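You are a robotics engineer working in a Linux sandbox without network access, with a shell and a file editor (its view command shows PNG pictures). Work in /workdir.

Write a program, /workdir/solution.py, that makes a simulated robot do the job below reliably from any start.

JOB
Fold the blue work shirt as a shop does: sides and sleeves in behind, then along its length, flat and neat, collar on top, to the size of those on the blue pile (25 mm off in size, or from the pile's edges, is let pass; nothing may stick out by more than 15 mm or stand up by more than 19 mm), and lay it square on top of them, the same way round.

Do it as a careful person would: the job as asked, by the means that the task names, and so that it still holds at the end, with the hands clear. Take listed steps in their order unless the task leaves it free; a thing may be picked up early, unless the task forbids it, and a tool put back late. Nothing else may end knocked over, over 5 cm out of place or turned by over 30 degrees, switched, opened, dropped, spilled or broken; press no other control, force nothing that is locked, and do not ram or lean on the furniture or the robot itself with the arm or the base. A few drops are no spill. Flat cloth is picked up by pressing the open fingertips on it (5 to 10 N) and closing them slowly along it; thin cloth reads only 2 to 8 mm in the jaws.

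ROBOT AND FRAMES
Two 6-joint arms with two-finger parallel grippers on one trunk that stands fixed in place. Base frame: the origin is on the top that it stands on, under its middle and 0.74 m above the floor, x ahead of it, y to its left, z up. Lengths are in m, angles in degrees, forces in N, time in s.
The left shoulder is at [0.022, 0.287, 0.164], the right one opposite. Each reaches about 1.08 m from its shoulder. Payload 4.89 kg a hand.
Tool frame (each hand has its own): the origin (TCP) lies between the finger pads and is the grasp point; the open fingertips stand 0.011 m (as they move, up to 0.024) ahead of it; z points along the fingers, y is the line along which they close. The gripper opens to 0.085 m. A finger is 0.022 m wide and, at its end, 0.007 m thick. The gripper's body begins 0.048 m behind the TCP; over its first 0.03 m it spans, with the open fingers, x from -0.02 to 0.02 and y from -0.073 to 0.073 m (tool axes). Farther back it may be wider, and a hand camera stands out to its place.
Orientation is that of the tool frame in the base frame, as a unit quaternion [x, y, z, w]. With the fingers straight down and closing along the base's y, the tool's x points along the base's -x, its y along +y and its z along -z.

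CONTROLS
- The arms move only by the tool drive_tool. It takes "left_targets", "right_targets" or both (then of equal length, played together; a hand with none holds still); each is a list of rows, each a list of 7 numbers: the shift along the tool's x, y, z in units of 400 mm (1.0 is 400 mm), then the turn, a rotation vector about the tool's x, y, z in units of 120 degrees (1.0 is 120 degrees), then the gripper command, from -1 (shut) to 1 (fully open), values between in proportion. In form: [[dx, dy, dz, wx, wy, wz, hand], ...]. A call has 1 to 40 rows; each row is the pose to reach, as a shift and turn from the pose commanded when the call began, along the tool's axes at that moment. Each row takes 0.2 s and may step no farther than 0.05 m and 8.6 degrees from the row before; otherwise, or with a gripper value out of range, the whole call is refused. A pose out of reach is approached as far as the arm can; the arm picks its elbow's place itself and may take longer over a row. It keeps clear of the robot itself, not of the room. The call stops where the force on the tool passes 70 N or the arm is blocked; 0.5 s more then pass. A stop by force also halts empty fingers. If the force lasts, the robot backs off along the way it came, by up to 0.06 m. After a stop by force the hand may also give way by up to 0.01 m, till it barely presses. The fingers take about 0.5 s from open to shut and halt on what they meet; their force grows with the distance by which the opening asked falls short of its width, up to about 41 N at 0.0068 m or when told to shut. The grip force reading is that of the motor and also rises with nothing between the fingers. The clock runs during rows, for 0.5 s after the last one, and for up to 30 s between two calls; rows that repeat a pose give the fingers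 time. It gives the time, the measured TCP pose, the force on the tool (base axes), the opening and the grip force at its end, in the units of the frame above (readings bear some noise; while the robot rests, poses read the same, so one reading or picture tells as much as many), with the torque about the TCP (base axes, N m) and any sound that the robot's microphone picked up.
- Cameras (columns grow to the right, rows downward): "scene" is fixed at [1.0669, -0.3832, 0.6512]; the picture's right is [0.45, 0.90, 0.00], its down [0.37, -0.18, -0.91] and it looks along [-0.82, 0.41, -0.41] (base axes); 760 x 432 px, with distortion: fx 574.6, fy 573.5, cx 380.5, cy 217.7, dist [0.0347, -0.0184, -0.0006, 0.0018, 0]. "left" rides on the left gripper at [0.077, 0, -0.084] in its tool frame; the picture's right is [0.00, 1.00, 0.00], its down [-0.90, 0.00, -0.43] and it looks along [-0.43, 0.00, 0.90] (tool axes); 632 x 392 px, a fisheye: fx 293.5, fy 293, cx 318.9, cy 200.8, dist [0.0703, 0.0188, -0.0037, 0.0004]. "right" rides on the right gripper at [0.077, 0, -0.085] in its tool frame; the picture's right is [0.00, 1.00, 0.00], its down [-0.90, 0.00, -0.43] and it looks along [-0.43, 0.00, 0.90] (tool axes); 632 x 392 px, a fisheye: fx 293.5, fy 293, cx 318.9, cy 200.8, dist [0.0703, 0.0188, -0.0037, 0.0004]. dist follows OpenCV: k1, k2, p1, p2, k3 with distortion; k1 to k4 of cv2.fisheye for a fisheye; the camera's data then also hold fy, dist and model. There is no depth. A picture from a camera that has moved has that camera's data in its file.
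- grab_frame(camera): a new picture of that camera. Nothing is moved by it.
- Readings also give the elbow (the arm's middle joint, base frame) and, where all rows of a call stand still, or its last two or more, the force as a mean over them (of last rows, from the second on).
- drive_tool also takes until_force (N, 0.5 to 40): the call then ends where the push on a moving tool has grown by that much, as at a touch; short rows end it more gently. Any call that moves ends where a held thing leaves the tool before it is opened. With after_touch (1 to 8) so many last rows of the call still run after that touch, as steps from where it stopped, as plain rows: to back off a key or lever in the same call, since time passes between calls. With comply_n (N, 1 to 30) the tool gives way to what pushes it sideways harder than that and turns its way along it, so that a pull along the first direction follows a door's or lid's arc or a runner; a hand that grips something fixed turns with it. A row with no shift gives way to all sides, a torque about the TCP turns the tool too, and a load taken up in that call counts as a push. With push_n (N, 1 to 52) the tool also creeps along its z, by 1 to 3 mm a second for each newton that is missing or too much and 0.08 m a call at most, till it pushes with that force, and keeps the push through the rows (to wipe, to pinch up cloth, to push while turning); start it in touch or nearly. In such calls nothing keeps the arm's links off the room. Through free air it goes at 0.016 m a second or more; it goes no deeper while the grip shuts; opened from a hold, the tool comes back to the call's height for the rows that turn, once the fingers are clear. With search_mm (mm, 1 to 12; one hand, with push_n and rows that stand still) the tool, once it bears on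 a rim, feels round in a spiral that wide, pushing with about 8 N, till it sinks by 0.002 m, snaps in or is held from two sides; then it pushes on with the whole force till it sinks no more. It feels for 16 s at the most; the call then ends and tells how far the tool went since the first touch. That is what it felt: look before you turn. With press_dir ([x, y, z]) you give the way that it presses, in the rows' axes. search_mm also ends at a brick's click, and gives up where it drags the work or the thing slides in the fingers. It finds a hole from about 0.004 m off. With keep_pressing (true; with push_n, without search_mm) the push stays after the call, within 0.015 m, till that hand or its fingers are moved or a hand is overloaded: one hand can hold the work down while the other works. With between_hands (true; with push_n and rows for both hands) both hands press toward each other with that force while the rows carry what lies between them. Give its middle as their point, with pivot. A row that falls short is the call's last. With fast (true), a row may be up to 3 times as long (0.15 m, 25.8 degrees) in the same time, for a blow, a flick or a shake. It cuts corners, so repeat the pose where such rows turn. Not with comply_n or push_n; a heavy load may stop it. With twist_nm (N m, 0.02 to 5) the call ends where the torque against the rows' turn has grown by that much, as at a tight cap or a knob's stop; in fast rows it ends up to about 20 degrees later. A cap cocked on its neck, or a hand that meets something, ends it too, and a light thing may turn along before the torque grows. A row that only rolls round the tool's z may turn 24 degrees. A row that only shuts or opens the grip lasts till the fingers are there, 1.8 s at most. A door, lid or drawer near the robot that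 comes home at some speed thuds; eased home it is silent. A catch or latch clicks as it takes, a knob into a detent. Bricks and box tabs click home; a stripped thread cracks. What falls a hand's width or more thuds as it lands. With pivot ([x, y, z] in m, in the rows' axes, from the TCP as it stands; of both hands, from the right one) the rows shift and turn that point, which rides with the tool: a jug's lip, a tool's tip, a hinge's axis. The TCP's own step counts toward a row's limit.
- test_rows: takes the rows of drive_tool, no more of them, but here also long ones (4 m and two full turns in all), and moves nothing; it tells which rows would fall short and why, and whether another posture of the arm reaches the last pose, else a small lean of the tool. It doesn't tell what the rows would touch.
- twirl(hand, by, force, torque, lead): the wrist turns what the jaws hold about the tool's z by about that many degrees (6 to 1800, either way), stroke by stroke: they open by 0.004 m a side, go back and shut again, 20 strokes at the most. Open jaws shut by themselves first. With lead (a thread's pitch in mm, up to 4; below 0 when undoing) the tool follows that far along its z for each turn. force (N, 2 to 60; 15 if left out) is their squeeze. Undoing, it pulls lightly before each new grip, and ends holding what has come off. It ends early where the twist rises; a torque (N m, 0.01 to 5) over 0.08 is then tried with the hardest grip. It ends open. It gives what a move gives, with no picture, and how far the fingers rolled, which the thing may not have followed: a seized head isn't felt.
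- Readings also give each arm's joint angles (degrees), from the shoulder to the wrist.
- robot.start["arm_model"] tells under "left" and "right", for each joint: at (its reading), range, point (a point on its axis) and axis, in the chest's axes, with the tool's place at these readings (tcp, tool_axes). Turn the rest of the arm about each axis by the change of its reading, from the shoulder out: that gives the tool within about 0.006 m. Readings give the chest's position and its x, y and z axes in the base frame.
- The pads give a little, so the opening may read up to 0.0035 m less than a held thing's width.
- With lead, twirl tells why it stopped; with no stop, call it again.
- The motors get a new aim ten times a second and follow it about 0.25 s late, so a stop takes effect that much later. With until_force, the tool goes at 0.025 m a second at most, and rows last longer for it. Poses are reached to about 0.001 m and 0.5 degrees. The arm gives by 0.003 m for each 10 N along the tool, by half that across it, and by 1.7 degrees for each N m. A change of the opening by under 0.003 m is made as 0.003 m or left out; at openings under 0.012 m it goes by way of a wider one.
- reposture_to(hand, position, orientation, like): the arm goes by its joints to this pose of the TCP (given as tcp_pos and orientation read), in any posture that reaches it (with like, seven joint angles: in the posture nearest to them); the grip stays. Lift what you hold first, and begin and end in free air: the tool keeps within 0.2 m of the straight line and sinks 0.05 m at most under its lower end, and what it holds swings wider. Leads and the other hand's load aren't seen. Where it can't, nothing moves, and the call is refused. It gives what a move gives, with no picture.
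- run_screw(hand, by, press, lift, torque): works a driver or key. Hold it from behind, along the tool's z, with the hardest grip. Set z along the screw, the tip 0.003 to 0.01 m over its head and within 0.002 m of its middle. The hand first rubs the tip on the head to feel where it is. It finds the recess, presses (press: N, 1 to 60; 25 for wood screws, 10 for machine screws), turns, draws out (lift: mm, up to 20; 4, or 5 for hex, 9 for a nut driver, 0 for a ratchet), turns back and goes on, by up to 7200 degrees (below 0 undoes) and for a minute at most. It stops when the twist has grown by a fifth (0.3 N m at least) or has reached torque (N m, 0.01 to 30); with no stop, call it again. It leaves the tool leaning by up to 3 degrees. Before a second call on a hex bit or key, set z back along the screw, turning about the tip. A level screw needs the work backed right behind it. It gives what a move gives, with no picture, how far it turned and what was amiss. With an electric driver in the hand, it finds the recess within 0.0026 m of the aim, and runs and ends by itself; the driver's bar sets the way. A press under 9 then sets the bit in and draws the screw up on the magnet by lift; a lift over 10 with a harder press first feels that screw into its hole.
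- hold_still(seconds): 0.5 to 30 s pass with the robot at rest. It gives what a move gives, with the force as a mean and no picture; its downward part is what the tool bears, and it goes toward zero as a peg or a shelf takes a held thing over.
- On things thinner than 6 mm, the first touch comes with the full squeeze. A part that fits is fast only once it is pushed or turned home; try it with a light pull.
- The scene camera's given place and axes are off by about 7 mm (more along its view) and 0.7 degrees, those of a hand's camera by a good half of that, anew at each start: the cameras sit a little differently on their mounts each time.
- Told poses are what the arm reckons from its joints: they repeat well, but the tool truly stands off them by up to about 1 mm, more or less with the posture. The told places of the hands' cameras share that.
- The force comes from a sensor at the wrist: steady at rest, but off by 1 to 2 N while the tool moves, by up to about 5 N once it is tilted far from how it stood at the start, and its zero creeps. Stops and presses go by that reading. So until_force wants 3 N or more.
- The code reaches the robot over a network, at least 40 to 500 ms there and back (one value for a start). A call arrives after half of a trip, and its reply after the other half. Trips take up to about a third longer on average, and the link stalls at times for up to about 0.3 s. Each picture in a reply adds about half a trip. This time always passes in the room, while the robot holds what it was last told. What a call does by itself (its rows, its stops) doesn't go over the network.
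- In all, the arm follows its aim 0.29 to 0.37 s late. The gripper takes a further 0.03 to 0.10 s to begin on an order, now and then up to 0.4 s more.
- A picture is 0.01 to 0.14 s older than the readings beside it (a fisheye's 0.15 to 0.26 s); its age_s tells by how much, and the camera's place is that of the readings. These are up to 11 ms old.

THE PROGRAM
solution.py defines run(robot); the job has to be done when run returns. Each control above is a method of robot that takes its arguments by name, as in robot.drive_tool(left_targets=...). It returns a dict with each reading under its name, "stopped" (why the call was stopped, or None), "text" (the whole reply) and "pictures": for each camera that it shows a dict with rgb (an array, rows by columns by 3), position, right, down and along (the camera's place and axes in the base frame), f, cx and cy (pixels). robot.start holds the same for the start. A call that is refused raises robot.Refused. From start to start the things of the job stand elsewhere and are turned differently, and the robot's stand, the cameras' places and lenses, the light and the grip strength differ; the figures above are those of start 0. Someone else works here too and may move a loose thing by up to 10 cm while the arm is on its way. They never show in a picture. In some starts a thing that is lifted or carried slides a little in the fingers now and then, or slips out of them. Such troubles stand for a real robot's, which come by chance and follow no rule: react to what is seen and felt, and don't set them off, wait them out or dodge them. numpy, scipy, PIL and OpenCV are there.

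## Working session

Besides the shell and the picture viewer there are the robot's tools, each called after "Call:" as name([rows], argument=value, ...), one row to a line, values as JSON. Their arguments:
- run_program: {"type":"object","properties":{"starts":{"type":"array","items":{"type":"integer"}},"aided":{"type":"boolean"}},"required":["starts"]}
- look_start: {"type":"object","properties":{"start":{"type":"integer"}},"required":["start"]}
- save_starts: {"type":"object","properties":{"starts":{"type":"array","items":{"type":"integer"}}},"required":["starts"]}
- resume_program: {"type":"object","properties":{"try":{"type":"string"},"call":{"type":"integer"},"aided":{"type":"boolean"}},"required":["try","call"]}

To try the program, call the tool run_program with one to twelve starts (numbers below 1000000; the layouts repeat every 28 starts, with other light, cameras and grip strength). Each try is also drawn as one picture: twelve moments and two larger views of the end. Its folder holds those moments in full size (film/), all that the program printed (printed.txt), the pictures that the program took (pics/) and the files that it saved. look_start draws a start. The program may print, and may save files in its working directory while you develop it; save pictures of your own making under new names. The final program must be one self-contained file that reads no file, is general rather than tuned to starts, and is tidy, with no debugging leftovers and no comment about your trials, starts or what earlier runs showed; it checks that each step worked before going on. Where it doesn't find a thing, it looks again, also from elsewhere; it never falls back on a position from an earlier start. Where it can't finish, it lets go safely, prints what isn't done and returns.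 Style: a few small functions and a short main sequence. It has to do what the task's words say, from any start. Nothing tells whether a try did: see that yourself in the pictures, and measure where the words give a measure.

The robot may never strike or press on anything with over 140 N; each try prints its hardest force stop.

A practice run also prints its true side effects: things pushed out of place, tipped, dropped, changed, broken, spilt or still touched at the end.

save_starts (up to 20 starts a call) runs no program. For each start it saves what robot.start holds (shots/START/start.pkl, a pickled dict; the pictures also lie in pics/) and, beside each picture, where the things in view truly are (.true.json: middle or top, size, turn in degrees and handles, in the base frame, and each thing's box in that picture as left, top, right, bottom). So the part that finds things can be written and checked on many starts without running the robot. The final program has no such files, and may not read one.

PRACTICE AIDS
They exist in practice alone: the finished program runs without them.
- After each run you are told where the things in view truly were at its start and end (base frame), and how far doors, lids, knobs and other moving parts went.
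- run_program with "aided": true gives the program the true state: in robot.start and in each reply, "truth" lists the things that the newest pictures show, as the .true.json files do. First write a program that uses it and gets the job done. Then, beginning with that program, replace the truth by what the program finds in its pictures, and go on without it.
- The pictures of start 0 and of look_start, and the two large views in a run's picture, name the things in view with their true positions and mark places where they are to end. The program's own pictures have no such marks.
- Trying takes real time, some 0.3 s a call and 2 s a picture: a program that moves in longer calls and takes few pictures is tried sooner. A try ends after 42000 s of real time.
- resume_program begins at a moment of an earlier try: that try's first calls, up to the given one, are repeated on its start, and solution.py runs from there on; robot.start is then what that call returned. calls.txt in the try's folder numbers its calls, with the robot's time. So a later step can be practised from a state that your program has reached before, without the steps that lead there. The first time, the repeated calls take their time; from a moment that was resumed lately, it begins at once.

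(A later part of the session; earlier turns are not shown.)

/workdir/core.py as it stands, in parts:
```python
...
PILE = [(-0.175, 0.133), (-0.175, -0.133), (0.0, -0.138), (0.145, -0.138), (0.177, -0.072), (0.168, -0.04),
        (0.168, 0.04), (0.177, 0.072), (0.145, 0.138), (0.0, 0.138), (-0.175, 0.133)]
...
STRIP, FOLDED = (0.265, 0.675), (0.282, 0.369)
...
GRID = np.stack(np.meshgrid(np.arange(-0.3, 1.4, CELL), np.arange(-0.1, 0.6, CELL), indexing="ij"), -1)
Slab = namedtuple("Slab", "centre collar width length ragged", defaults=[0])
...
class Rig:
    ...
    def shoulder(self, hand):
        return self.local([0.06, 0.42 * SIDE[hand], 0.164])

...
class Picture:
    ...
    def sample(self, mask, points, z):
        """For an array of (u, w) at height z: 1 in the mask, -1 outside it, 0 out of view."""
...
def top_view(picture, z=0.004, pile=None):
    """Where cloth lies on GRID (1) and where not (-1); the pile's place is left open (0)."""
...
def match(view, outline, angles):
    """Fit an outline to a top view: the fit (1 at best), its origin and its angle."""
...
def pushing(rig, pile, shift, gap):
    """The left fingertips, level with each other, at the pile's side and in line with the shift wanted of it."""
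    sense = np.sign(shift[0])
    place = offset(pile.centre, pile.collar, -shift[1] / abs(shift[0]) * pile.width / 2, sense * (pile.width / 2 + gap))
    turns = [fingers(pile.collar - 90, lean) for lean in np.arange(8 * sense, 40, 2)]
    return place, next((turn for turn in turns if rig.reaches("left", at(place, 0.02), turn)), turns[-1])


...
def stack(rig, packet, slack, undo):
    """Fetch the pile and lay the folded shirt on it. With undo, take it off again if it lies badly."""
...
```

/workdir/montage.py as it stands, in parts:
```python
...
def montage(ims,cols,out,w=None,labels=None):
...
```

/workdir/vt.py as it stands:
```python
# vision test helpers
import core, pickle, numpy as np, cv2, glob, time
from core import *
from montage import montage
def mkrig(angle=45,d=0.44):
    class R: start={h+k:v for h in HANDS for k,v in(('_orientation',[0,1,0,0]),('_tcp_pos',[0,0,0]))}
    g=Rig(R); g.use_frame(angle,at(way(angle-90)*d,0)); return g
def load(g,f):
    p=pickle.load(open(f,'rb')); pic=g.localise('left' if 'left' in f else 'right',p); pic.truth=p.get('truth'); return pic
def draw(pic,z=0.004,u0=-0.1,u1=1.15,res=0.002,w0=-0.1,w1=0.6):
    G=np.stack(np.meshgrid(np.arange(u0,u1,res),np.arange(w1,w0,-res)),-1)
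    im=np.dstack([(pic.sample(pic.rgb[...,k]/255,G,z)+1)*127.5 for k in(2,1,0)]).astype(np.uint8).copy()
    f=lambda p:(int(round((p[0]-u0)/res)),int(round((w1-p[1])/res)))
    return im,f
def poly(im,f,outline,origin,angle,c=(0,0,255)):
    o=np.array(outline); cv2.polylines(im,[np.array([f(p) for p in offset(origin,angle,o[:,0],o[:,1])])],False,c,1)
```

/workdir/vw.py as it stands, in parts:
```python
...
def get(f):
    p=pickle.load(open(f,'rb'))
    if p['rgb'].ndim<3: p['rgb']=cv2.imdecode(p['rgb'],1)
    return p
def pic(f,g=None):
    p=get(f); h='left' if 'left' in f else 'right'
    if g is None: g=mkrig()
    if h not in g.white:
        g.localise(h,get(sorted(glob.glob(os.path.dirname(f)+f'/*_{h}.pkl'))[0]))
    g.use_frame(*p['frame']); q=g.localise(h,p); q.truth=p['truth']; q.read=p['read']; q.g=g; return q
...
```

View /workdir/runs/032_start330/film.png

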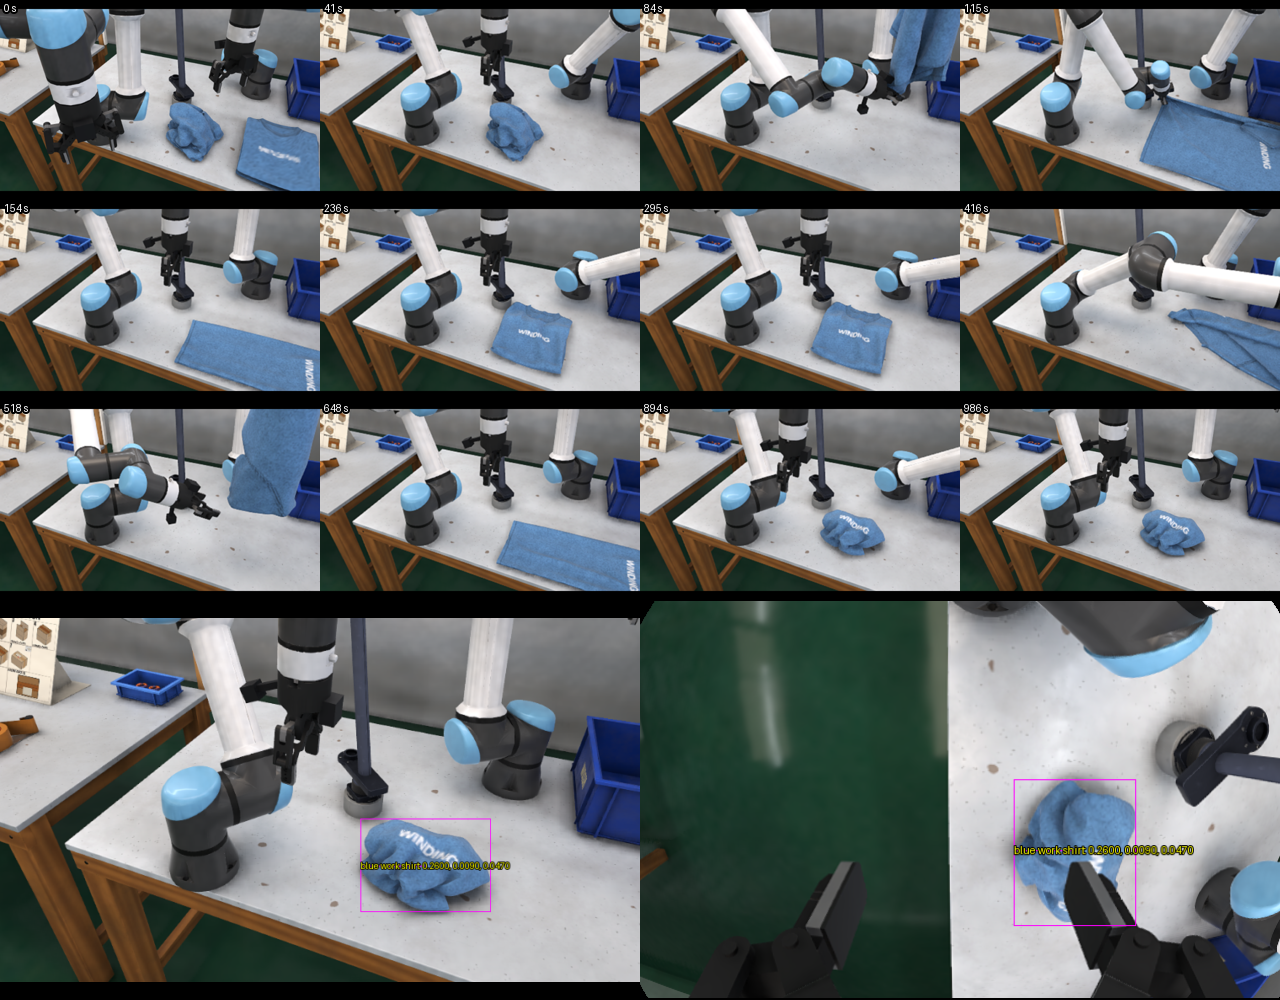

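```bash
cd /workdir && sed -n '/^def pushing/,/^def feel_top/p' core_v7.py; sed -n '/^def slide_pile/,/^def feel_top/p' core_v7.py | head -40; for r in 029_start22 027_start22; do echo $r; grep -v "^      truth" runs/$r/log.txt | grep -E "slide_pile |find_pile" | cut -c1-250 | sed -e 's/| r \[[^]]*\] w[0-9.]* F\[[^]]*\]//' | head -16; done; grep -h "slide_pile t" runs/032*/log.txt runs/031*/log.txt runs/030*/log.txt | grep -c stopped;  grep  "slide_pile t" runs/03[012]*/log.txt | grep stopped | cut -d: -f1 | uniq -c
```

```text
def pushing(rig, pile, shift, gap):
    """The left fingertips, level with each other, at the pile's side and in line with the shift wanted of it."""
    sense = np.sign(shift[0])
    place = offset(pile.centre, pile.collar, -shift[1] / abs(shift[0]) * pile.width / 2, sense * (pile.width / 2 + gap))
    turns = [fingers(pile.collar - 90, lean) for lean in np.arange(8 * sense, 40, 2)]
    return place, next((turn for turn in turns if rig.reaches("left", at(place, 0.02), turn)), turns[-1])


def slide_pile(rig, centre, collar):
    """Push the pile along the table with the left hand's fingertips; gives where it then lies."""
    pile = seek_pile(rig, rig.pile.centre[0])
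    for _ in range(4):
        du, dw = centre - pile.centre
        if abs(du) < 0.02:
            return pile
        shift = np.array([du, np.clip(dw, -0.7 * abs(du), 0.7 * abs(du))])
        goal = pile._replace(centre=pile.centre + shift,
                             collar=pile.collar + np.clip(collar - pile.collar, -60 * abs(du), 60 * abs(du)))
        (start, turn), (end, turned) = pushing(rig, pile, shift, 0.035), pushing(rig, goal, shift, 0.01)
        rig.move(left=[(at(start, 0.2), turn, OPEN), (at(start, 0.05), turn)])
        rig.move(step=0.005, options={"until_force": 8}, left=[(at(start, 0.007), turn)])
        if rig.tips("left")[2] < 0.013:
            play = (0.025 * np.sign(du), 0)
            rig.move(step=0.02, left=[(at(start + play, 0.007),), (at(end, 0.006), turned), (at(end - play, 0.015),)])
        rig.move(left=[(at(rig.tips("left"), 0.2),)])
        pile = seek_pile(rig, goal.centre[0], pile.centre[0])
    raise Trouble("the pile did not slide")


def feel_top(rig, pile):
def slide_pile(rig, centre, collar):
    """Push the pile along the table with the left hand's fingertips; gives where it then lies."""
    pile = seek_pile(rig, rig.pile.centre[0])
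    for _ in range(4):
        du, dw = centre - pile.centre
        if abs(du) < 0.02:
            return pile
        shift = np.array([du, np.clip(dw, -0.7 * abs(du), 0.7 * abs(du))])
        goal = pile._replace(centre=pile.centre + shift,
                             collar=pile.collar + np.clip(collar - pile.collar, -60 * abs(du), 60 * abs(du)))
        (start, turn), (end, turned) = pushing(rig, pile, shift, 0.035), pushing(rig, goal, shift, 0.01)
        rig.move(left=[(at(start, 0.2), turn, OPEN), (at(start, 0.05), turn)])
        rig.move(step=0.005, options={"until_force": 8}, left=[(at(start, 0.007), turn)])
        if rig.tips("left")[2] < 0.013:
            play = (0.025 * np.sign(du), 0)
            rig.move(step=0.02, left=[(at(start + play, 0.007),), (at(end, 0.006), turned), (at(end - play, 0.015),)])
        rig.move(left=[(at(rig.tips("left"), 0.2),)])
        pile = seek_pile(rig, goal.centre[0], pile.centre[0])
    raise Trouble("the pile did not slide")


def feel_top(rig, pile):
029_start22
    find_pile Slab(centre=array([0.463, 0.23 ]), collar=np.float64(87.5), width=0.282, length=0.369, ragged=0)
    find_pile Slab(centre=array([0.461, 0.23 ]), collar=np.float64(89.0), width=0.282, length=0.369, ragged=0)
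11 _run>slide_pile t 15.7 wall 15 | l [0.285, 0.232, 0.06] w0.0851 F[-0.4, -0.1, 0.1]  
12 _run>slide_pile t 18.3 wall 17 | l [0.285, 0.232, 0.017] w0.0851 F[0.4, 0.1, 0.3]  
13 _run>slide_pile t 39.1 wall 49 | l [0.784, 0.231, 0.015] w0.0851 F[-1.2, 0.2, 0.0]  
14 _run>slide_pile t 40.9 wall 51 | l [0.758, 0.231, 0.205] w0.0851 F[0.4, 0.3, -0.1]  
    find_pile Slab(centre=array([0.939, 0.237]), collar=np.float64(90.0), width=0.282, length=0.369, ragged=0)
    find_pile Slab(centre=array([0.939, 0.237]), collar=np.float64(90.0), width=0.282, length=0.369, ragged=0)
25 _run>slide_pile t 67.3 wall 71 | l [1.115, 0.24, 0.06] w0.0851 F[0.3, 0.7, -0.7]  
26 _run>slide_pile t 70.1 wall 73 | l [1.115, 0.24, 0.017] w0.0851 F[0.1, 0.5, 0.5]  
27 _run>slide_pile t 90.9 wall 105 | l [0.616, 0.226, 0.017] w0.0851 F[1.9, 0.9, -0.1]  
28 _run>slide_pile t 92.8 wall 107 | l [0.64, 0.226, 0.207] w0.0851 F[0.3, -0.1, -0.9]  
    find_pile Slab(centre=array([0.465, 0.231]), collar=np.float64(90.0), width=0.282, length=0.369, ragged=0)
027_start22
    find_pile Slab(centre=array([0.463, 0.23 ]), collar=np.float64(87.5), width=0.282, length=0.369, ragged=0)
    find_pile Slab(centre=array([0.461, 0.23 ]), collar=np.float64(89.0), width=0.282, length=0.369, ragged=0)
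11 _run>slide_pile t 16.0 wall 16 | l [0.283, 0.232, 0.062] w0.0851 F[0.1, 0.2, 0.1]  
12 _run>slide_pile t 18.7 wall 18 | l [0.283, 0.232, 0.019] w0.0851 F[-0.4, 0.1, 0.5]  
13 _run>slide_pile t 25.1 wall 27 | l [0.759, 0.23, 0.024] w0.0851 F[0.2, 0.4, -0.2]  
14 _run>slide_pile t 26.7 wall 29 | l [0.759, 0.23, 0.21] w0.0851 F[0.3, -0.1, -0.7]  
    find_pile Slab(centre=array([0.93 , 0.237]), collar=np.float64(90.5), width=0.282, length=0.369, ragged=0)
    find_pile Slab(centre=array([0.933, 0.234]), collar=np.float64(90.0), width=0.282, length=0.369, ragged=0)
21 _run>slide_pile t 41.0 wall 42 | l [1.11, 0.234, 0.062] w0.0851 F[0.4, 0.8, 0.3]  
22 _run>slide_pile t 43.7 wall 44 | l [1.11, 0.234, 0.018] w0.0851 F[0.4, 0.2, 0.4]  
23 _run>slide_pile t 50.1 wall 53 | l [0.641, 0.225, 0.029] w0.0851 F[-0.1, 0.8, 0.1]  
24 _run>slide_pile t 51.8 wall 54 | l [0.642, 0.225, 0.214] w0.0851 F[0.2, 0.9, 0.3]  
    find_pile Slab(centre=array([0.471, 0.231]), collar=np.float64(90.0), width=0.282, length=0.369, ragged=0)
23
      5 runs/030_start89/log.txt
     18 runs/032_start330/log.txt
```

```bash
cd /workdir && cat vw.py | head -40; cat pt.py | head -40
```

```text
# vw.py cols width pattern... : montage of saved pictures; hand-camera pictures from above are rectified
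from vt import *
import sys,os
def get(f):
    p=pickle.load(open(f,'rb'))
    if p['rgb'].ndim<3: p['rgb']=cv2.imdecode(p['rgb'],1)
    return p
def pic(f,g=None):
    p=get(f); h='left' if 'left' in f else 'right'
    if g is None: g=mkrig()
    if h not in g.white:
        g.localise(h,get(sorted(glob.glob(os.path.dirname(f)+f'/*_{h}.pkl'))[0]))
    g.use_frame(*p['frame']); q=g.localise(h,p); q.truth=p['truth']; q.read=p['read']; q.g=g; return q
def image(f,res=0.002,**k):
    p=get(f)
    if 'scene' in f or p['along'][2]>-0.85: return p['rgb'][...,::-1].copy()
    return draw(pic(f),res=res,**k)[0]
if __name__=='__main__':
    F=[f for a in sys.argv[3:] for f in sorted(glob.glob('runs/'+a))]
    k=eval('dict(%s)'%os.environ.get('K',''))
    montage([image(f,**k) for f in F],int(sys.argv[1]),'v/a.png',int(sys.argv[2]) or None,[f.split('start')[-1][:-4] for f in F]); print(len(F))
# pile truth per look
from vw import *
for d in sorted(glob.glob('runs/'+sys.argv[1]+'*')):
    print(d, open(d+'/printed.txt').read()[:200])
    for f in sorted(glob.glob(d+'/*_left.pkl')):
        if 'seek_pile' not in get(f)['where']: continue
        p=pic(f); g=p.g; s=find_pile(p,0.35 if g.angle<70 else 0.2)
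        print('  ',f[-24:],s and (s.centre.round(3),s.collar),[(g.local(t['middle'])[:2].round(3).tolist(),round(t['turn_deg']-g.angle+90) if 'turn_deg' in t else [t[k] for k in t if 'turn' in k]) for t in p.truth or [] if t['name'].startswith('folded')])
```

```bash
cd /workdir && for d in runs/032* runs/028*; do echo -n "$d "; grep -E "(take_fold_line|fold_length)>pinch" $d/log.txt | awk 'NR%2==0' | head -2 | sed -E 's/.*\| l \[([^]]*)\].*\| r \[([^]]*)\].*/L[\1] R[\2]/' | tr '\n' ' '; echo; done; grep -E "slide_pile t" runs/030_start89/log.txt | cut -c1-110 | head -50
```

```text
runs/032_start308 L[0.716, 0.138, 0.026] R[0.12, 0.139, 0.027] L[0.414, 0.275, 0.028] R[0.419, 0.055, 0.029] 
runs/032_start310 L[0.737, 0.128, 0.026] R[0.153, 0.1, 0.026] L[0.403, 0.273, 0.029] R[0.411, 0.051, 0.028] 
runs/032_start311 L[0.73, 0.131, 0.026] R[0.137, 0.091, 0.027] L[0.414, 0.276, 0.029] R[0.418, 0.048, 0.029] 
runs/032_start313 L[0.722, 0.154, 0.027] R[0.146, 0.147, 0.027] L[0.403, 0.278, 0.028] R[0.407, 0.055, 0.028] 
runs/032_start314 L[0.675, 0.064, 0.026] R[0.182, 0.13, 0.028] L[0.592, 0.09, 0.026] R[0.025, 0.107, 0.026] 
runs/032_start316 L[0.715, 0.116, 0.027] R[0.117, 0.122, 0.026] L[0.423, 0.26, 0.029] R[0.426, 0.044, 0.028] 
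runs/032_start319 L[0.731, 0.121, 0.027] R[0.164, 0.144, 0.028] L[0.393, 0.268, 0.029] R[0.4, 0.05, 0.028] 
runs/032_start320 L[0.725, 0.146, 0.026] R[0.133, 0.142, 0.027] L[0.412, 0.285, 0.029] R[0.417, 0.046, 0.029] 
runs/032_start321 L[0.722, 0.144, 0.026] R[0.144, 0.155, 0.026] L[0.394, 0.288, 0.029] R[0.397, 0.059, 0.028] 
runs/032_start322 L[0.712, 0.087, 0.026] R[0.15, 0.08, 0.027] L[0.682, 0.106, 0.026] R[0.107, 0.085, 0.026] 
runs/032_start330 L[0.725, 0.147, 0.026] R[0.128, 0.13, 0.026] L[0.414, 0.284, 0.028] R[0.416, 0.055, 0.028] 
runs/032_start341 L[0.72, 0.133, 0.026] R[0.134, 0.124, 0.027] L[0.405, 0.274, 0.028] R[0.412, 0.042, 0.03] 
runs/028_start285 L[0.722, 0.15, 0.026] R[0.145, 0.141, 0.027] L[0.408, 0.28, 0.029] R[0.407, 0.052, 0.029] 
runs/028_start292 L[0.73, 0.136, 0.027] R[0.136, 0.126, 0.027] L[0.412, 0.283, 0.029] R[0.415, 0.053, 0.029] 
runs/028_start294 L[0.667, 0.066, 0.027] R[0.101, 0.151, 0.026] L[0.661, 0.096, 0.026] R[0.117, 0.089, 0.026] 
runs/028_start295 L[0.727, 0.129, 0.026] R[0.129, 0.1, 0.027] L[0.427, 0.271, 0.029] R[0.432, 0.046, 0.029] 
runs/028_start296 L[0.734, 0.134, 0.027] R[0.149, 0.106, 0.027] L[0.69, 0.084, 0.027] R[0.108, 0.069, 0.026] 
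runs/028_start297 L[0.715, 0.124, 0.027] R[0.128, 0.123, 0.027] L[0.4, 0.281, 0.028] R[0.404, 0.057, 0.029] 
runs/028_start300 L[0.715, 0.127, 0.027] R[0.126, 0.135, 0.027] L[0.405, 0.27, 0.029] R[0.414, 0.056, 0.029] 
runs/028_start301 L[0.708, 0.135, 0.026] R[0.125, 0.169, 0.026] L[0.408, 0.278, 0.028] R[0.408, 0.057, 0.029] 
runs/028_start302 L[0.678, 0.084, 0.026] R[0.134, 0.167, 0.027] L[0.649, 0.098, 0.026] R[0.079, 0.082, 0.026] 
runs/028_start304 L[0.712, 0.14, 0.026] R[0.125, 0.135, 0.026] L[0.403, 0.282, 0.029] R[0.411, 0.055, 0.028] 
runs/028_start305 L[0.71, 0.095, 0.026] R[0.147, 0.041, 0.026] L[0.691, 0.137, 0.026] R[0.112, 0.126, 0.026] 
runs/028_start307 L[0.7, 0.121, 0.027] R[0.119, 0.181, 0.026] L[0.398, 0.264, 0.029] R[0.4, 0.057, 0.028] 
11 _run>slide_pile t 18.3 wall 16 | l [1.243, 0.319, 0.059] w0.0852 F[-0.3, -0.1, 0.5] | r [0.05, 0.08, 0.361]
12 _run>slide_pile t 21.0 wall 19 | l [1.242, 0.319, 0.022] w0.0852 F[0.3, 0.6, 0.8] | r [0.05, 0.08, 0.361] w
13 _run>slide_pile t 25.9 wall 27 | l [1.165, 0.289, 0.024] w0.0856 F[0.5, 0.4, 0.5] | r [0.05, 0.08, 0.361] w
14 _run>slide_pile t 27.7 wall 31 | l [1.19, 0.288, 0.214] w0.0852 F[-0.3, 0.5, -0.4] | r [0.05, 0.08, 0.361] 
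17 _run>slide_pile t 36.5 wall 49 | l [1.174, 0.299, 0.063] w0.0852 F[0.8, 0.2, 0.3] | r [0.05, 0.08, 0.361] w
18 _run>slide_pile t 39.2 wall 54 | l [1.175, 0.299, 0.02] w0.0852 F[0.8, -0.0, 0.7] | r [0.05, 0.08, 0.361] w
19 _run>slide_pile t 43.0 wall 62 | l [1.109, 0.273, 0.018] w0.0852 F[5.9, -0.7, 1.0] | r [0.05, 0.08, 0.361] 
20 _run>slide_pile t 44.8 wall 67 | l [1.132, 0.273, 0.206] w0.0852 F[0.7, 0.7, -0.2] | r [0.05, 0.08, 0.361] 
23 _run>slide_pile t 53.1 wall 83 | l [0.766, 0.194, 0.06] w0.0852 F[0.7, 0.3, 0.6] | r [0.05, 0.08, 0.361] w0
24 _run>slide_pile t 55.8 wall 102 | l [0.766, 0.193, 0.018] w0.0852 F[1.3, 0.9, 0.3] | r [0.05, 0.08, 0.361] 
25 _run>slide_pile t 60.4 wall 124 | l [0.859, 0.179, 0.016] w0.0852 F[-1.7, 1.7, 4.9] | r [0.05, 0.08, 0.361]
26 _run>slide_pile t 62.2 wall 126 | l [0.835, 0.18, 0.205] w0.0852 F[1.5, 0.5, -0.3] | r [0.05, 0.08, 0.361] 
29 _run>slide_pile t 70.9 wall 133 | l [1.184, 0.227, 0.062] w0.0852 F[0.1, -0.1, 0.8] | r [0.05, 0.08, 0.361]
30 _run>slide_pile t 73.5 wall 135 | l [1.184, 0.227, 0.019] w0.0852 F[0.5, -0.0, 1.1] | r [0.05, 0.08, 0.361]
31 _run>slide_pile t 77.6 wall 140 | l [1.108, 0.207, 0.016] w0.0852 F[1.4, -0.0, 0.6] | r [0.05, 0.08, 0.361]
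32 _run>slide_pile t 79.4 wall 142 | l [1.132, 0.207, 0.207] w0.0852 F[0.2, -0.1, -0.3] | r [0.05, 0.08, 0.361
37 _run>slide_pile t 89.5 wall 151 | l [1.118, 0.144, 0.061] w0.0852 F[0.1, -0.5, 0.8] | r [0.05, 0.08, 0.361]
38 _run>slide_pile t 92.2 wall 154 | l [1.118, 0.144, 0.018] w0.0852 F[0.0, 0.0, 0.7] | r [0.05, 0.08, 0.361] 
39 _run>slide_pile t 96.8 wall 174 | l [1.023, 0.147, 0.017] w0.0852 F[1.8, 0.3, 0.3] | r [0.05, 0.08, 0.361] 
40 _run>slide_pile t 98.7 wall 178 | l [1.048, 0.148, 0.207] w0.0852 F[-0.0, -0.1, 0.1] | r [0.05, 0.08, 0.361
45 _run>slide_pile t 109.2 wall 193 | l [0.681, 0.171, 0.062] w0.0852 F[0.4, 0.1, 1.0] | r [0.05, 0.08, 0.361]
46 _run>slide_pile t 111.8 wall 221 | l [0.681, 0.17, 0.018] w0.0852 F[0.5, 0.3, 1.4] | r [0.05, 0.08, 0.361] 
47 _run>slide_pile t 117.6 wall 282 | l [0.802, 0.153, 0.017] w0.0852 F[-2.0, 1.2, 1.0] | r [0.05, 0.08, 0.361
48 _run>slide_pile t 119.5 wall 301 | l [0.777, 0.153, 0.206] w0.0852 F[0.4, 0.3, 0.1] | r [0.05, 0.08, 0.361]
53 _run>slide_pile t 129.8 wall 310 | l [0.765, 0.05, 0.06] w0.0852 F[0.9, -0.0, 1.1] | r [0.05, 0.08, 0.361] 
54 _run>slide_pile t 132.5 wall 312 | l [0.765, 0.049, 0.018] w0.0852 F[0.7, 0.4, 0.7] | r [0.05, 0.08, 0.361]
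55 _run>slide_pile t 139.9 wall 326 | l [0.912, 0.112, 0.016] w0.0852 F[-1.3, 0.2, -0.7] | r [0.05, 0.08, 0.36
56 _run>slide_pile t 141.7 wall 328 | l [0.887, 0.112, 0.206] w0.0852 F[0.3, 0.1, -0.5] | r [0.05, 0.08, 0.361
59 _run>slide_pile t 150.0 wall 334 | l [0.875, 0.149, 0.059] w0.0852 F[1.1, -0.2, 0.2] | r [0.05, 0.08, 0.361
60 _run>slide_pile t 152.7 wall 335 | l [0.875, 0.148, 0.017] w0.0852 F[0.5, 0.1, 0.7] | r [0.05, 0.08, 0.361]
61 _run>slide_pile t 157.9 wall 340 | l [0.983, 0.161, 0.017] w0.0852 F[-0.9, -0.1, -0.6] | r [0.05, 0.08, 0.3
62 _run>slide_pile t 159.7 wall 342 | l [0.956, 0.161, 0.206] w0.0852 F[0.5, -0.1, 0.1] | r [0.05, 0.08, 0.361
65 _run>slide_pile t 168.6 wall 348 | l [1.296, 0.094, 0.06] w0.0852 F[0.2, -0.1, -0.4] | r [0.05, 0.08, 0.361
66 _run>slide_pile t 171.2 wall 350 | l [1.296, 0.093, 0.018] w0.0852 F[1.0, 0.2, 0.1] | r [0.05, 0.08, 0.361]
67 _run>slide_pile t 175.8 wall 356 | l [1.218, 0.138, 0.017] w0.0852 F[1.1, -1.2, 0.3] | r [0.05, 0.08, 0.361
68 _run>slide_pile t 177.7 wall 357 | l [1.242, 0.138, 0.207] w0.0852 F[-0.2, 0.1, -0.4] | r [0.05, 0.08, 0.36
71 _run>slide_pile t 186.6 wall 363 | l [0.871, 0.206, 0.058] w0.0852 F[1.6, 0.1, -0.2] | r [0.05, 0.08, 0.361
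72 _run>slide_pile t 189.4 wall 375 | l [0.871, 0.206, 0.021] w0.0852 F[1.0, 0.3, 1.2] | r [0.05, 0.08, 0.361]
73 _run>slide_pile t 190.6 wall 386 | l [0.879, 0.205, 0.02] w0.0859 F[-1.2, -0.6, 5.1] | r [0.05, 0.08, 0.361
74 _run>slide_pile t 192.5 wall 395 | l [0.856, 0.203, 0.208] w0.0852 F[1.3, 0.3, -0.9] | r [0.05, 0.08, 0.361
77 _run>slide_pile t 201.2 wall 401 | l [0.873, 0.205, 0.058] w0.0852 F[1.4, 0.3, -0.4] | r [0.05, 0.08, 0.361
78 _run>slide_pile t 203.9 wall 412 | l [0.873, 0.205, 0.021] w0.0852 F[1.5, 0.6, -0.6] | r [0.05, 0.08, 0.361
79 _run>slide_pile t 205.0 wall 422 | l [0.878, 0.205, 0.021] w0.0856 F[-0.4, -0.1, 3.0] | r [0.05, 0.08, 0.36
80 _run>slide_pile t 206.9 wall 431 | l [0.852, 0.206, 0.21] w0.0852 F[1.3, 0.4, -0.8] | r [0.05, 0.08, 0.361]
83 _run>slide_pile t 215.6 wall 438 | l [0.872, 0.205, 0.059] w0.0852 F[1.5, 0.4, -0.1] | r [0.05, 0.08, 0.361
84 _run>slide_pile t 218.4 wall 449 | l [0.872, 0.206, 0.021] w0.0852 F[1.3, 0.7, 1.3] | r [0.05, 0.08, 0.361]
85 _run>slide_pile t 220.2 wall 459 | l [0.847, 0.206, 0.211] w0.0852 F[1.6, 0.4, -1.0] | r [0.05, 0.08, 0.361
```

```bash
cd /workdir && python - <<'E'
from vw import *
import glob
F=['runs/032_start330/066_stack_left.pkl','runs/032_start330/072_stack_left.pkl','runs/032_start320/113_slide_pile_left.pkl','runs/032_start320/119_slide_pile_left.pkl']
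montage([get(f)['rgb'][...,::-1].copy() for f in F],2,'v/a.png',None,[f[-30:] for f in F])
E
python pt.py 032_start320; python pt.py 032_start330 | head -12; python pt.py 032_start313;  python pt.py 032_start341; python pt.py 032_start319
```

```text
runs/032_start320 The job is not finished: the pile did not slide

   0/008_seek_pile_left.pkl (array([1.074, 0.255]), np.float64(90.0)) []
   /010_slide_pile_left.pkl (array([1.074, 0.255]), np.float64(90.0)) []
   /016_slide_pile_left.pkl (array([0.951, 0.201]), np.float64(93.5)) []
   /022_slide_pile_left.pkl (array([1.035, 0.204]), np.float64(90.0)) []
   /028_slide_pile_left.pkl (array([0.954, 0.189]), np.float64(90.0)) []
   rt320/079_stack_left.pkl (array([0.954, 0.189]), np.float64(90.5)) []
   rt320/085_stack_left.pkl (array([0.51, 0.19]), np.float64(94.0)) []
   /107_slide_pile_left.pkl (array([0.525, 0.177]), np.float64(90.5)) []
   /113_slide_pile_left.pkl (array([0.986, 0.173]), np.float64(88.5)) []
   /119_slide_pile_left.pkl (array([0.982, 0.176]), np.float64(87.5)) []
   /125_slide_pile_left.pkl (array([0.98 , 0.179]), np.float64(88.5)) []
   /131_slide_pile_left.pkl (array([0.98 , 0.179]), np.float64(88.5)) []
   /137_slide_pile_left.pkl (array([0.98 , 0.176]), np.float64(88.5)) []
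   /143_slide_pile_left.pkl (array([0.98 , 0.179]), np.float64(88.5)) []
runs/032_start330 Starting afresh: the pile did not slide
Starting afresh: the pile did not slide
The shirt is not done: a move fell short
The job is not finished: the pile did not slide

   0/008_seek_pile_left.pkl (array([0.463, 0.236]), np.float64(87.0)) []
   /010_slide_pile_left.pkl (array([0.46 , 0.236]), np.float64(87.5)) []
   /016_slide_pile_left.pkl (array([0.939, 0.243]), np.float64(90.0)) []
   rt330/066_stack_left.pkl (array([0.939, 0.243]), np.float64(90.0)) []
   rt330/072_stack_left.pkl (array([0.885, 0.243]), np.float64(90.0)) []
   rt330/078_stack_left.pkl (array([0.879, 0.246]), np.float64(90.5)) []
   rt330/084_stack_left.pkl (array([0.884, 0.246]), np.float64(92.0)) []
runs/032_start313 
   3/008_seek_pile_left.pkl (array([1.079, 0.236]), np.float64(89.0)) []
   /010_slide_pile_left.pkl (array([1.077, 0.237]), np.float64(89.5)) []
   /016_slide_pile_left.pkl (array([0.95 , 0.173]), np.float64(89.0)) []
   /022_slide_pile_left.pkl (array([1.014, 0.168]), np.float64(90.0)) []
   /028_slide_pile_left.pkl (array([0.951, 0.144]), np.float64(89.5)) []
   rt313/090_stack_left.pkl (array([0.95, 0.14]), np.float64(89.0)) []
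   rt313/096_stack_left.pkl (array([0.511, 0.144]), np.float64(91.0)) []
   /120_slide_pile_left.pkl (array([0.52 , 0.131]), np.float64(87.0)) []
   /126_slide_pile_left.pkl (array([0.958, 0.146]), np.float64(87.5)) []
   /128_slide_pile_left.pkl (array([0.958, 0.146]), np.float64(87.5)) []
   /134_slide_pile_left.pkl (array([1.159, 0.197]), np.float64(86.5)) []
   /140_slide_pile_left.pkl (array([1.105, 0.227]), np.float64(87.0)) []
   /146_slide_pile_left.pkl (array([1.078, 0.251]), np.float64(87.5)) []
runs/032_start341 
   1/008_seek_pile_left.pkl (array([1.08 , 0.237]), np.float64(89.5)) []
   /010_slide_pile_left.pkl (array([1.08 , 0.237]), np.float64(89.5)) []
   /016_slide_pile_left.pkl (array([0.957, 0.174]), np.float64(90.0)) []
   /022_slide_pile_left.pkl (array([1.029, 0.165]), np.float64(90.0)) []
   /028_slide_pile_left.pkl (array([0.958, 0.141]), np.float64(91.0)) []
   rt341/090_stack_left.pkl (array([0.958, 0.141]), np.float64(91.0)) []
   rt341/096_stack_left.pkl (array([0.51 , 0.139]), np.float64(94.5)) []
   /120_slide_pile_left.pkl (array([0.522, 0.126]), np.float64(90.5)) []
   /126_slide_pile_left.pkl (array([0.963, 0.147]), np.float64(90.5)) []
   /128_slide_pile_left.pkl (array([0.963, 0.147]), np.float64(90.5)) []
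   /134_slide_pile_left.pkl (array([1.164, 0.213]), np.float64(89.5)) []
   /140_slide_pile_left.pkl (array([1.083, 0.231]), np.float64(90.5)) []
runs/032_start319 
   9/008_seek_pile_left.pkl (array([0.767, 0.23 ]), np.float64(97.5)) []
   /010_slide_pile_left.pkl (array([0.768, 0.23 ]), np.float64(98.0)) []
   /016_slide_pile_left.pkl (array([0.96 , 0.237]), np.float64(90.0)) []
   rt319/066_stack_left.pkl (array([0.96 , 0.237]), np.float64(90.0)) []
   rt319/072_stack_left.pkl (array([0.537, 0.231]), np.float64(90.0)) []
   /100_slide_pile_left.pkl (array([0.539, 0.231]), np.float64(92.0)) []
   /106_slide_pile_left.pkl (array([0.771, 0.236]), np.float64(98.5)) []
```

View /workdir/v/a.png

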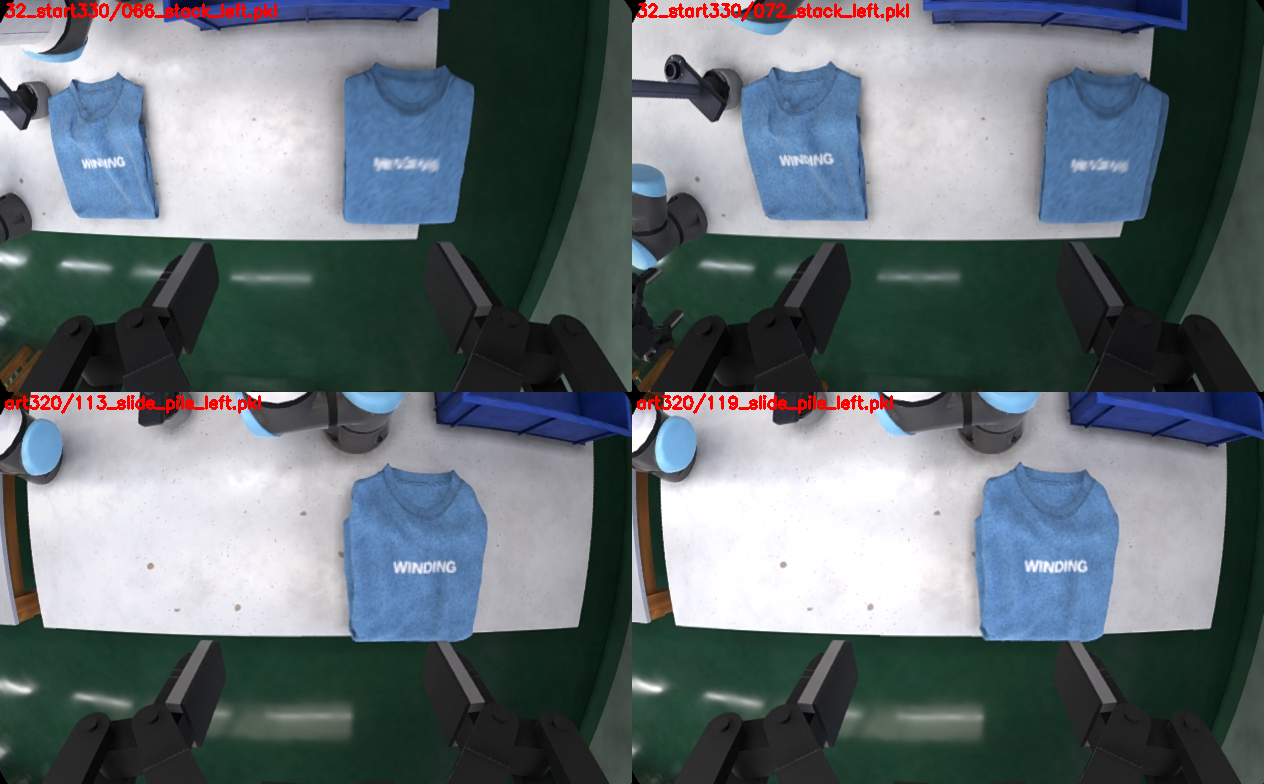

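```bash
cd /workdir && python - <<'E'
from vw import *
import glob
for d in sorted(glob.glob('runs/032*'))+['runs/030_start89']:
    f=sorted(glob.glob(d+'/*_left.pkl'))[3]
    p=pic(f); g=p.g
    out=[]
    for u in (1.08,0.955,0.939,0.885,0.7,0.535):
        pl,t=pushing(g,Slab(np.array([u,0.24]),90,*FOLDED),np.array([-0.4,0]),0.035)
        z=t.apply([0,0,1]); out.append(round(np.degrees(np.arctan2(z[0],-z[2]))))
    print(d,g.shoulder('left').round(2),out)
for d,ns in (('032_start320',(107,113,119,125)),('032_start313',(120,126,134,140,146)),('032_start341',(120,126,134,140)),('032_start319',(100,106))):
  for n in ns:
    p=pic(glob.glob(f'runs/{d}/{n}_*')[0])
    o=[]
    for z in (0.035,0.05,0.06):
        view=np.minimum(top_view(p),top_view(p,z))*(GRID[...,0]>0.2)
        fit,c,a=match(view,PILE,np.arange(80,101,1.)); o.append((round(fit,2),c.round(3).tolist(),float(a)))
    print(d,n,o)
E
sed -n 60,72p runs/032_start330/calls.txt | cut -c1-300; grep "slide_pile t" runs/032_start313/log.txt | tail -16 | cut -c1-100
```

```text
runs/032_start308 [0.34 0.66 0.16] [28, 0, -4, -8, -8, -8]
runs/032_start310 [0.34 0.7  0.16] [34, 4, 2, -8, -8, -8]
runs/032_start311 [0.34 0.7  0.16] [36, 4, 2, -8, -8, -8]
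runs/032_start313 [0.83 0.44 0.16] [-8, -8, -8, -8, 38, 18]
runs/032_start314 [0.34 0.66 0.16] [28, 0, -4, -8, -8, -8]
runs/032_start316 [0.34 0.71 0.16] [38, 6, 2, -8, -8, -8]
runs/032_start319 [0.34 0.75 0.16] [38, 12, 8, -2, -8, -8]
runs/032_start320 [0.83 0.49 0.16] [-8, -8, -8, -8, 38, 2]
runs/032_start321 [0.34 0.7  0.16] [34, 4, 0, -8, -8, -8]
runs/032_start322 [0.34 0.65 0.16] [28, -2, -4, -8, -8, -8]
runs/032_start330 [0.34 0.65 0.16] [28, -2, -4, -8, -8, -8]
runs/032_start341 [0.83 0.44 0.16] [-8, -8, -8, -8, 38, 16]
runs/030_start89 [0.83 0.43 0.16] [-8, -8, -8, -8, 38, 18]
032_start320 107 [(0.42, [0.524, 0.177], 92.0), (0.46, [0.498, 0.187], 94.0), (0.56, [0.506, 0.192], 92.0)]
032_start320 113 [(0.4, [0.988, 0.173], 87.0), (0.41, [0.979, 0.182], 87.0), (0.45, [0.949, 0.189], 91.0)]
032_start320 119 [(0.42, [0.982, 0.176], 87.0), (0.42, [0.973, 0.182], 87.0), (0.45, [0.967, 0.188], 87.0)]
032_start320 125 [(0.41, [0.98, 0.179], 88.0), (0.42, [0.973, 0.185], 87.0), (0.46, [0.967, 0.188], 87.0)]
032_start313 120 [(0.49, [0.52, 0.131], 87.0), (0.68, [0.511, 0.147], 91.0), (0.8, [0.513, 0.147], 90.0)]
032_start313 126 [(0.47, [0.956, 0.143], 89.0), (0.59, [0.957, 0.138], 90.0), (0.7, [0.956, 0.137], 89.0)]
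032_start313 134 [(0.42, [1.158, 0.197], 86.0), (0.52, [1.159, 0.206], 87.0), (0.69, [1.16, 0.203], 85.0)]
032_start313 140 [(0.43, [1.105, 0.227], 87.0), (0.55, [1.079, 0.239], 89.0), (0.72, [1.079, 0.233], 88.0)]
032_start313 146 [(0.43, [1.078, 0.251], 87.0), (0.54, [1.076, 0.236], 89.0), (0.71, [1.078, 0.236], 87.0)]
032_start341 120 [(0.49, [0.522, 0.126], 90.0), (0.74, [0.515, 0.138], 93.0), (0.8, [0.515, 0.138], 93.0)]
032_start341 126 [(0.48, [0.963, 0.147], 90.0), (0.62, [0.963, 0.144], 90.0), (0.7, [0.963, 0.144], 90.0)]
032_start341 134 [(0.45, [1.166, 0.221], 89.0), (0.59, [1.166, 0.212], 88.0), (0.69, [1.166, 0.215], 89.0)]
032_start341 140 [(0.47, [1.083, 0.225], 90.0), (0.61, [1.083, 0.228], 90.0), (0.72, [1.086, 0.231], 90.0)]
032_start319 100 [(0.57, [0.539, 0.231], 92.0), (0.71, [0.542, 0.225], 92.0), (0.77, [0.544, 0.228], 91.0)]
032_start319 106 [(0.54, [0.771, 0.236], 99.0), (0.64, [0.775, 0.23], 100.0), (0.73, [0.777, 0.23], 99.0)]
60 189.4 s drive_tool
61 195.0 s drive_tool
62 198.7 s drive_tool
63 200.8 s drive_tool
64 201.1 s grab_frame
65 204.4 s drive_tool
66 204.7 s grab_frame
67 209.5 s drive_tool
68 212.2 s drive_tool
69 217.2 s drive_tool
70 219.1 s drive_tool
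71 223.0 s drive_tool
72 223.3 s grab_frame
121 slide_pile t 319.5 wall 3221 | l [0.341, 0.138, 0.062] w0.0828 F[0.1, 0.1, 0.3] | r [0.051, 0.08
122 slide_pile t 322.1 wall 3223 | l [0.341, 0.138, 0.018] w0.0828 F[-0.5, -0.2, 0.5] | r [0.051, 0.
123 slide_pile t 341.3 wall 3497 | l [0.802, 0.135, 0.019] w0.0828 F[-2.0, -0.5, 0.3] | r [0.051, 0.
124 slide_pile t 343.0 wall 3499 | l [0.777, 0.135, 0.209] w0.0828 F[0.4, -0.3, -0.3] | r [0.051, 0.
129 slide_pile t 352.4 wall 3508 | l [0.777, 0.089, 0.062] w0.0828 F[-0.3, 0.3, 0.2] | r [0.051, 0.0
130 slide_pile t 354.9 wall 3510 | l [0.776, 0.088, 0.018] w0.0828 F[-0.5, -0.0, 0.5] | r [0.051, 0.
131 slide_pile t 365.5 wall 3640 | l [1.005, 0.176, 0.017] w0.0832 F[-2.1, -1.3, 0.1] | r [0.051, 0.
132 slide_pile t 367.3 wall 3642 | l [0.98, 0.176, 0.207] w0.0828 F[0.1, -0.2, -0.4] | r [0.051, 0.0
135 slide_pile t 375.8 wall 3649 | l [1.332, 0.117, 0.061] w0.0828 F[0.3, -1.1, 1.4] | r [0.051, 0.0
136 slide_pile t 378.4 wall 3651 | l [1.332, 0.117, 0.018] w0.0828 F[0.5, -0.7, 0.8] | r [0.051, 0.0
137 slide_pile t 383.7 wall 3725 | l [1.231, 0.164, 0.018] w0.0832 F[1.5, -2.1, 1.6] | r [0.051, 0.0
138 slide_pile t 385.5 wall 3737 | l [1.256, 0.163, 0.207] w0.0828 F[-0.2, -0.6, 0.3] | r [0.051, 0.
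141 slide_pile t 394.3 wall 3745 | l [1.277, 0.165, 0.059] w0.0828 F[0.3, -0.8, 1.4] | r [0.051, 0.0
142 slide_pile t 396.8 wall 3746 | l [1.277, 0.165, 0.016] w0.0828 F[0.2, -0.5, 1.1] | r [0.051, 0.0
143 slide_pile t 399.6 wall 3758 | l [1.231, 0.18, 0.017] w0.0832 F[2.4, -2.1, 0.8] | r [0.051, 0.08
144 slide_pile t 401.4 wall 3771 | l [1.257, 0.181, 0.207] w0.0828 F[-0.3, -1.0, 0.7] | r [0.051, 0.
```

```bash
cd /workdir && grep -h table_end runs/032*/log.txt | tr '\n' ' '; python - <<'E'
from vw import *
import glob
for f in sorted(glob.glob('runs/032_start330/*.pkl'))[:22]:
    p=get(f); print(f[-26:],[(t['name'],t.get('middle'),[ (k,v) for k,v in t.items() if 'tilt' in k or 'tip' in k]) for t in p['truth'] or []])
ims=[]
for n in ('016','066','072','102','112','238','244','284'):
    f=glob.glob(f'runs/032_start330/{n}_*')[0]; p=pic(f)
    G=np.stack(np.meshgrid(np.arange(0.7,1.15,0.001),np.arange(0.48,-0.02,-0.001)),-1)
    im=np.dstack([ (p.sample(p.rgb[...,c]/255,G,0.02)+1)*127.5 for c in (2,1,0)]).clip(0,255).astype(np.uint8).copy()
    for u in (0.8,0.9,1.0,1.1): cv2.line(im,(int((u-0.7)*1000),0),(int((u-0.7)*1000),30),(0,0,255),1); cv2.line(im,(int((u-0.7)*1000),440),(int((u-0.7)*1000),500),(0,0,255),1)
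    ims.append(im)
montage(ims,4,'v/a.png',None,'016 066 072 102 112 238 244 284'.split())
E
```

```text
    find_table_end 1.0980000000000012     find_table_end 1.2030000000000014     find_table_end 1.1520000000000012     find_table_end 1.3980000000000015     find_table_end 1.2000000000000013     find_table_end 1.1580000000000013     find_table_end 1.2090000000000012     find_table_end 1.3980000000000015     find_table_end 1.2450000000000012     find_table_end 1.1040000000000012     find_table_end 1.005000000000001     find_table_end 1.3980000000000015 art330/002_survey_left.pkl [('blue work shirt', None, [])]
rt330/003_survey_right.pkl [('blue work shirt', None, [])]
art330/006_survey_left.pkl [('blue work shirt', None, [])]
330/008_seek_pile_left.pkl [('blue work shirt', None, [])]
30/010_slide_pile_left.pkl [('blue work shirt', None, [])]
30/016_slide_pile_left.pkl [('blue work shirt', None, [])]
art330/018_spread_left.pkl [('blue work shirt', None, [])]
art330/023_spread_left.pkl [('blue work shirt', None, [])]
art330/025_spread_left.pkl [('blue work shirt', None, [])]
rt330/028_spread_right.pkl [('blue work shirt', None, [])]
rt330/030_spread_right.pkl [('blue work shirt', None, [])]
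art330/035_spread_left.pkl [('blue work shirt', None, [])]
43_take_fold_line_left.pkl [('blue work shirt', None, [])]
0/052_seek_folded_left.pkl [('blue work shirt', None, [])]
0/058_seek_folded_left.pkl [('blue work shirt', None, [])]
0/064_seek_folded_left.pkl [('blue work shirt', None, [])]
tart330/066_stack_left.pkl [('blue work shirt', None, [])]
tart330/072_stack_left.pkl [('blue work shirt', None, [])]
tart330/078_stack_left.pkl [('blue work shirt', None, [])]
tart330/084_stack_left.pkl [('blue work shirt', None, [])]
tart330/090_stack_left.pkl [('blue work shirt', None, [])]
tart330/096_stack_left.pkl [('blue work shirt', None, [])]
```

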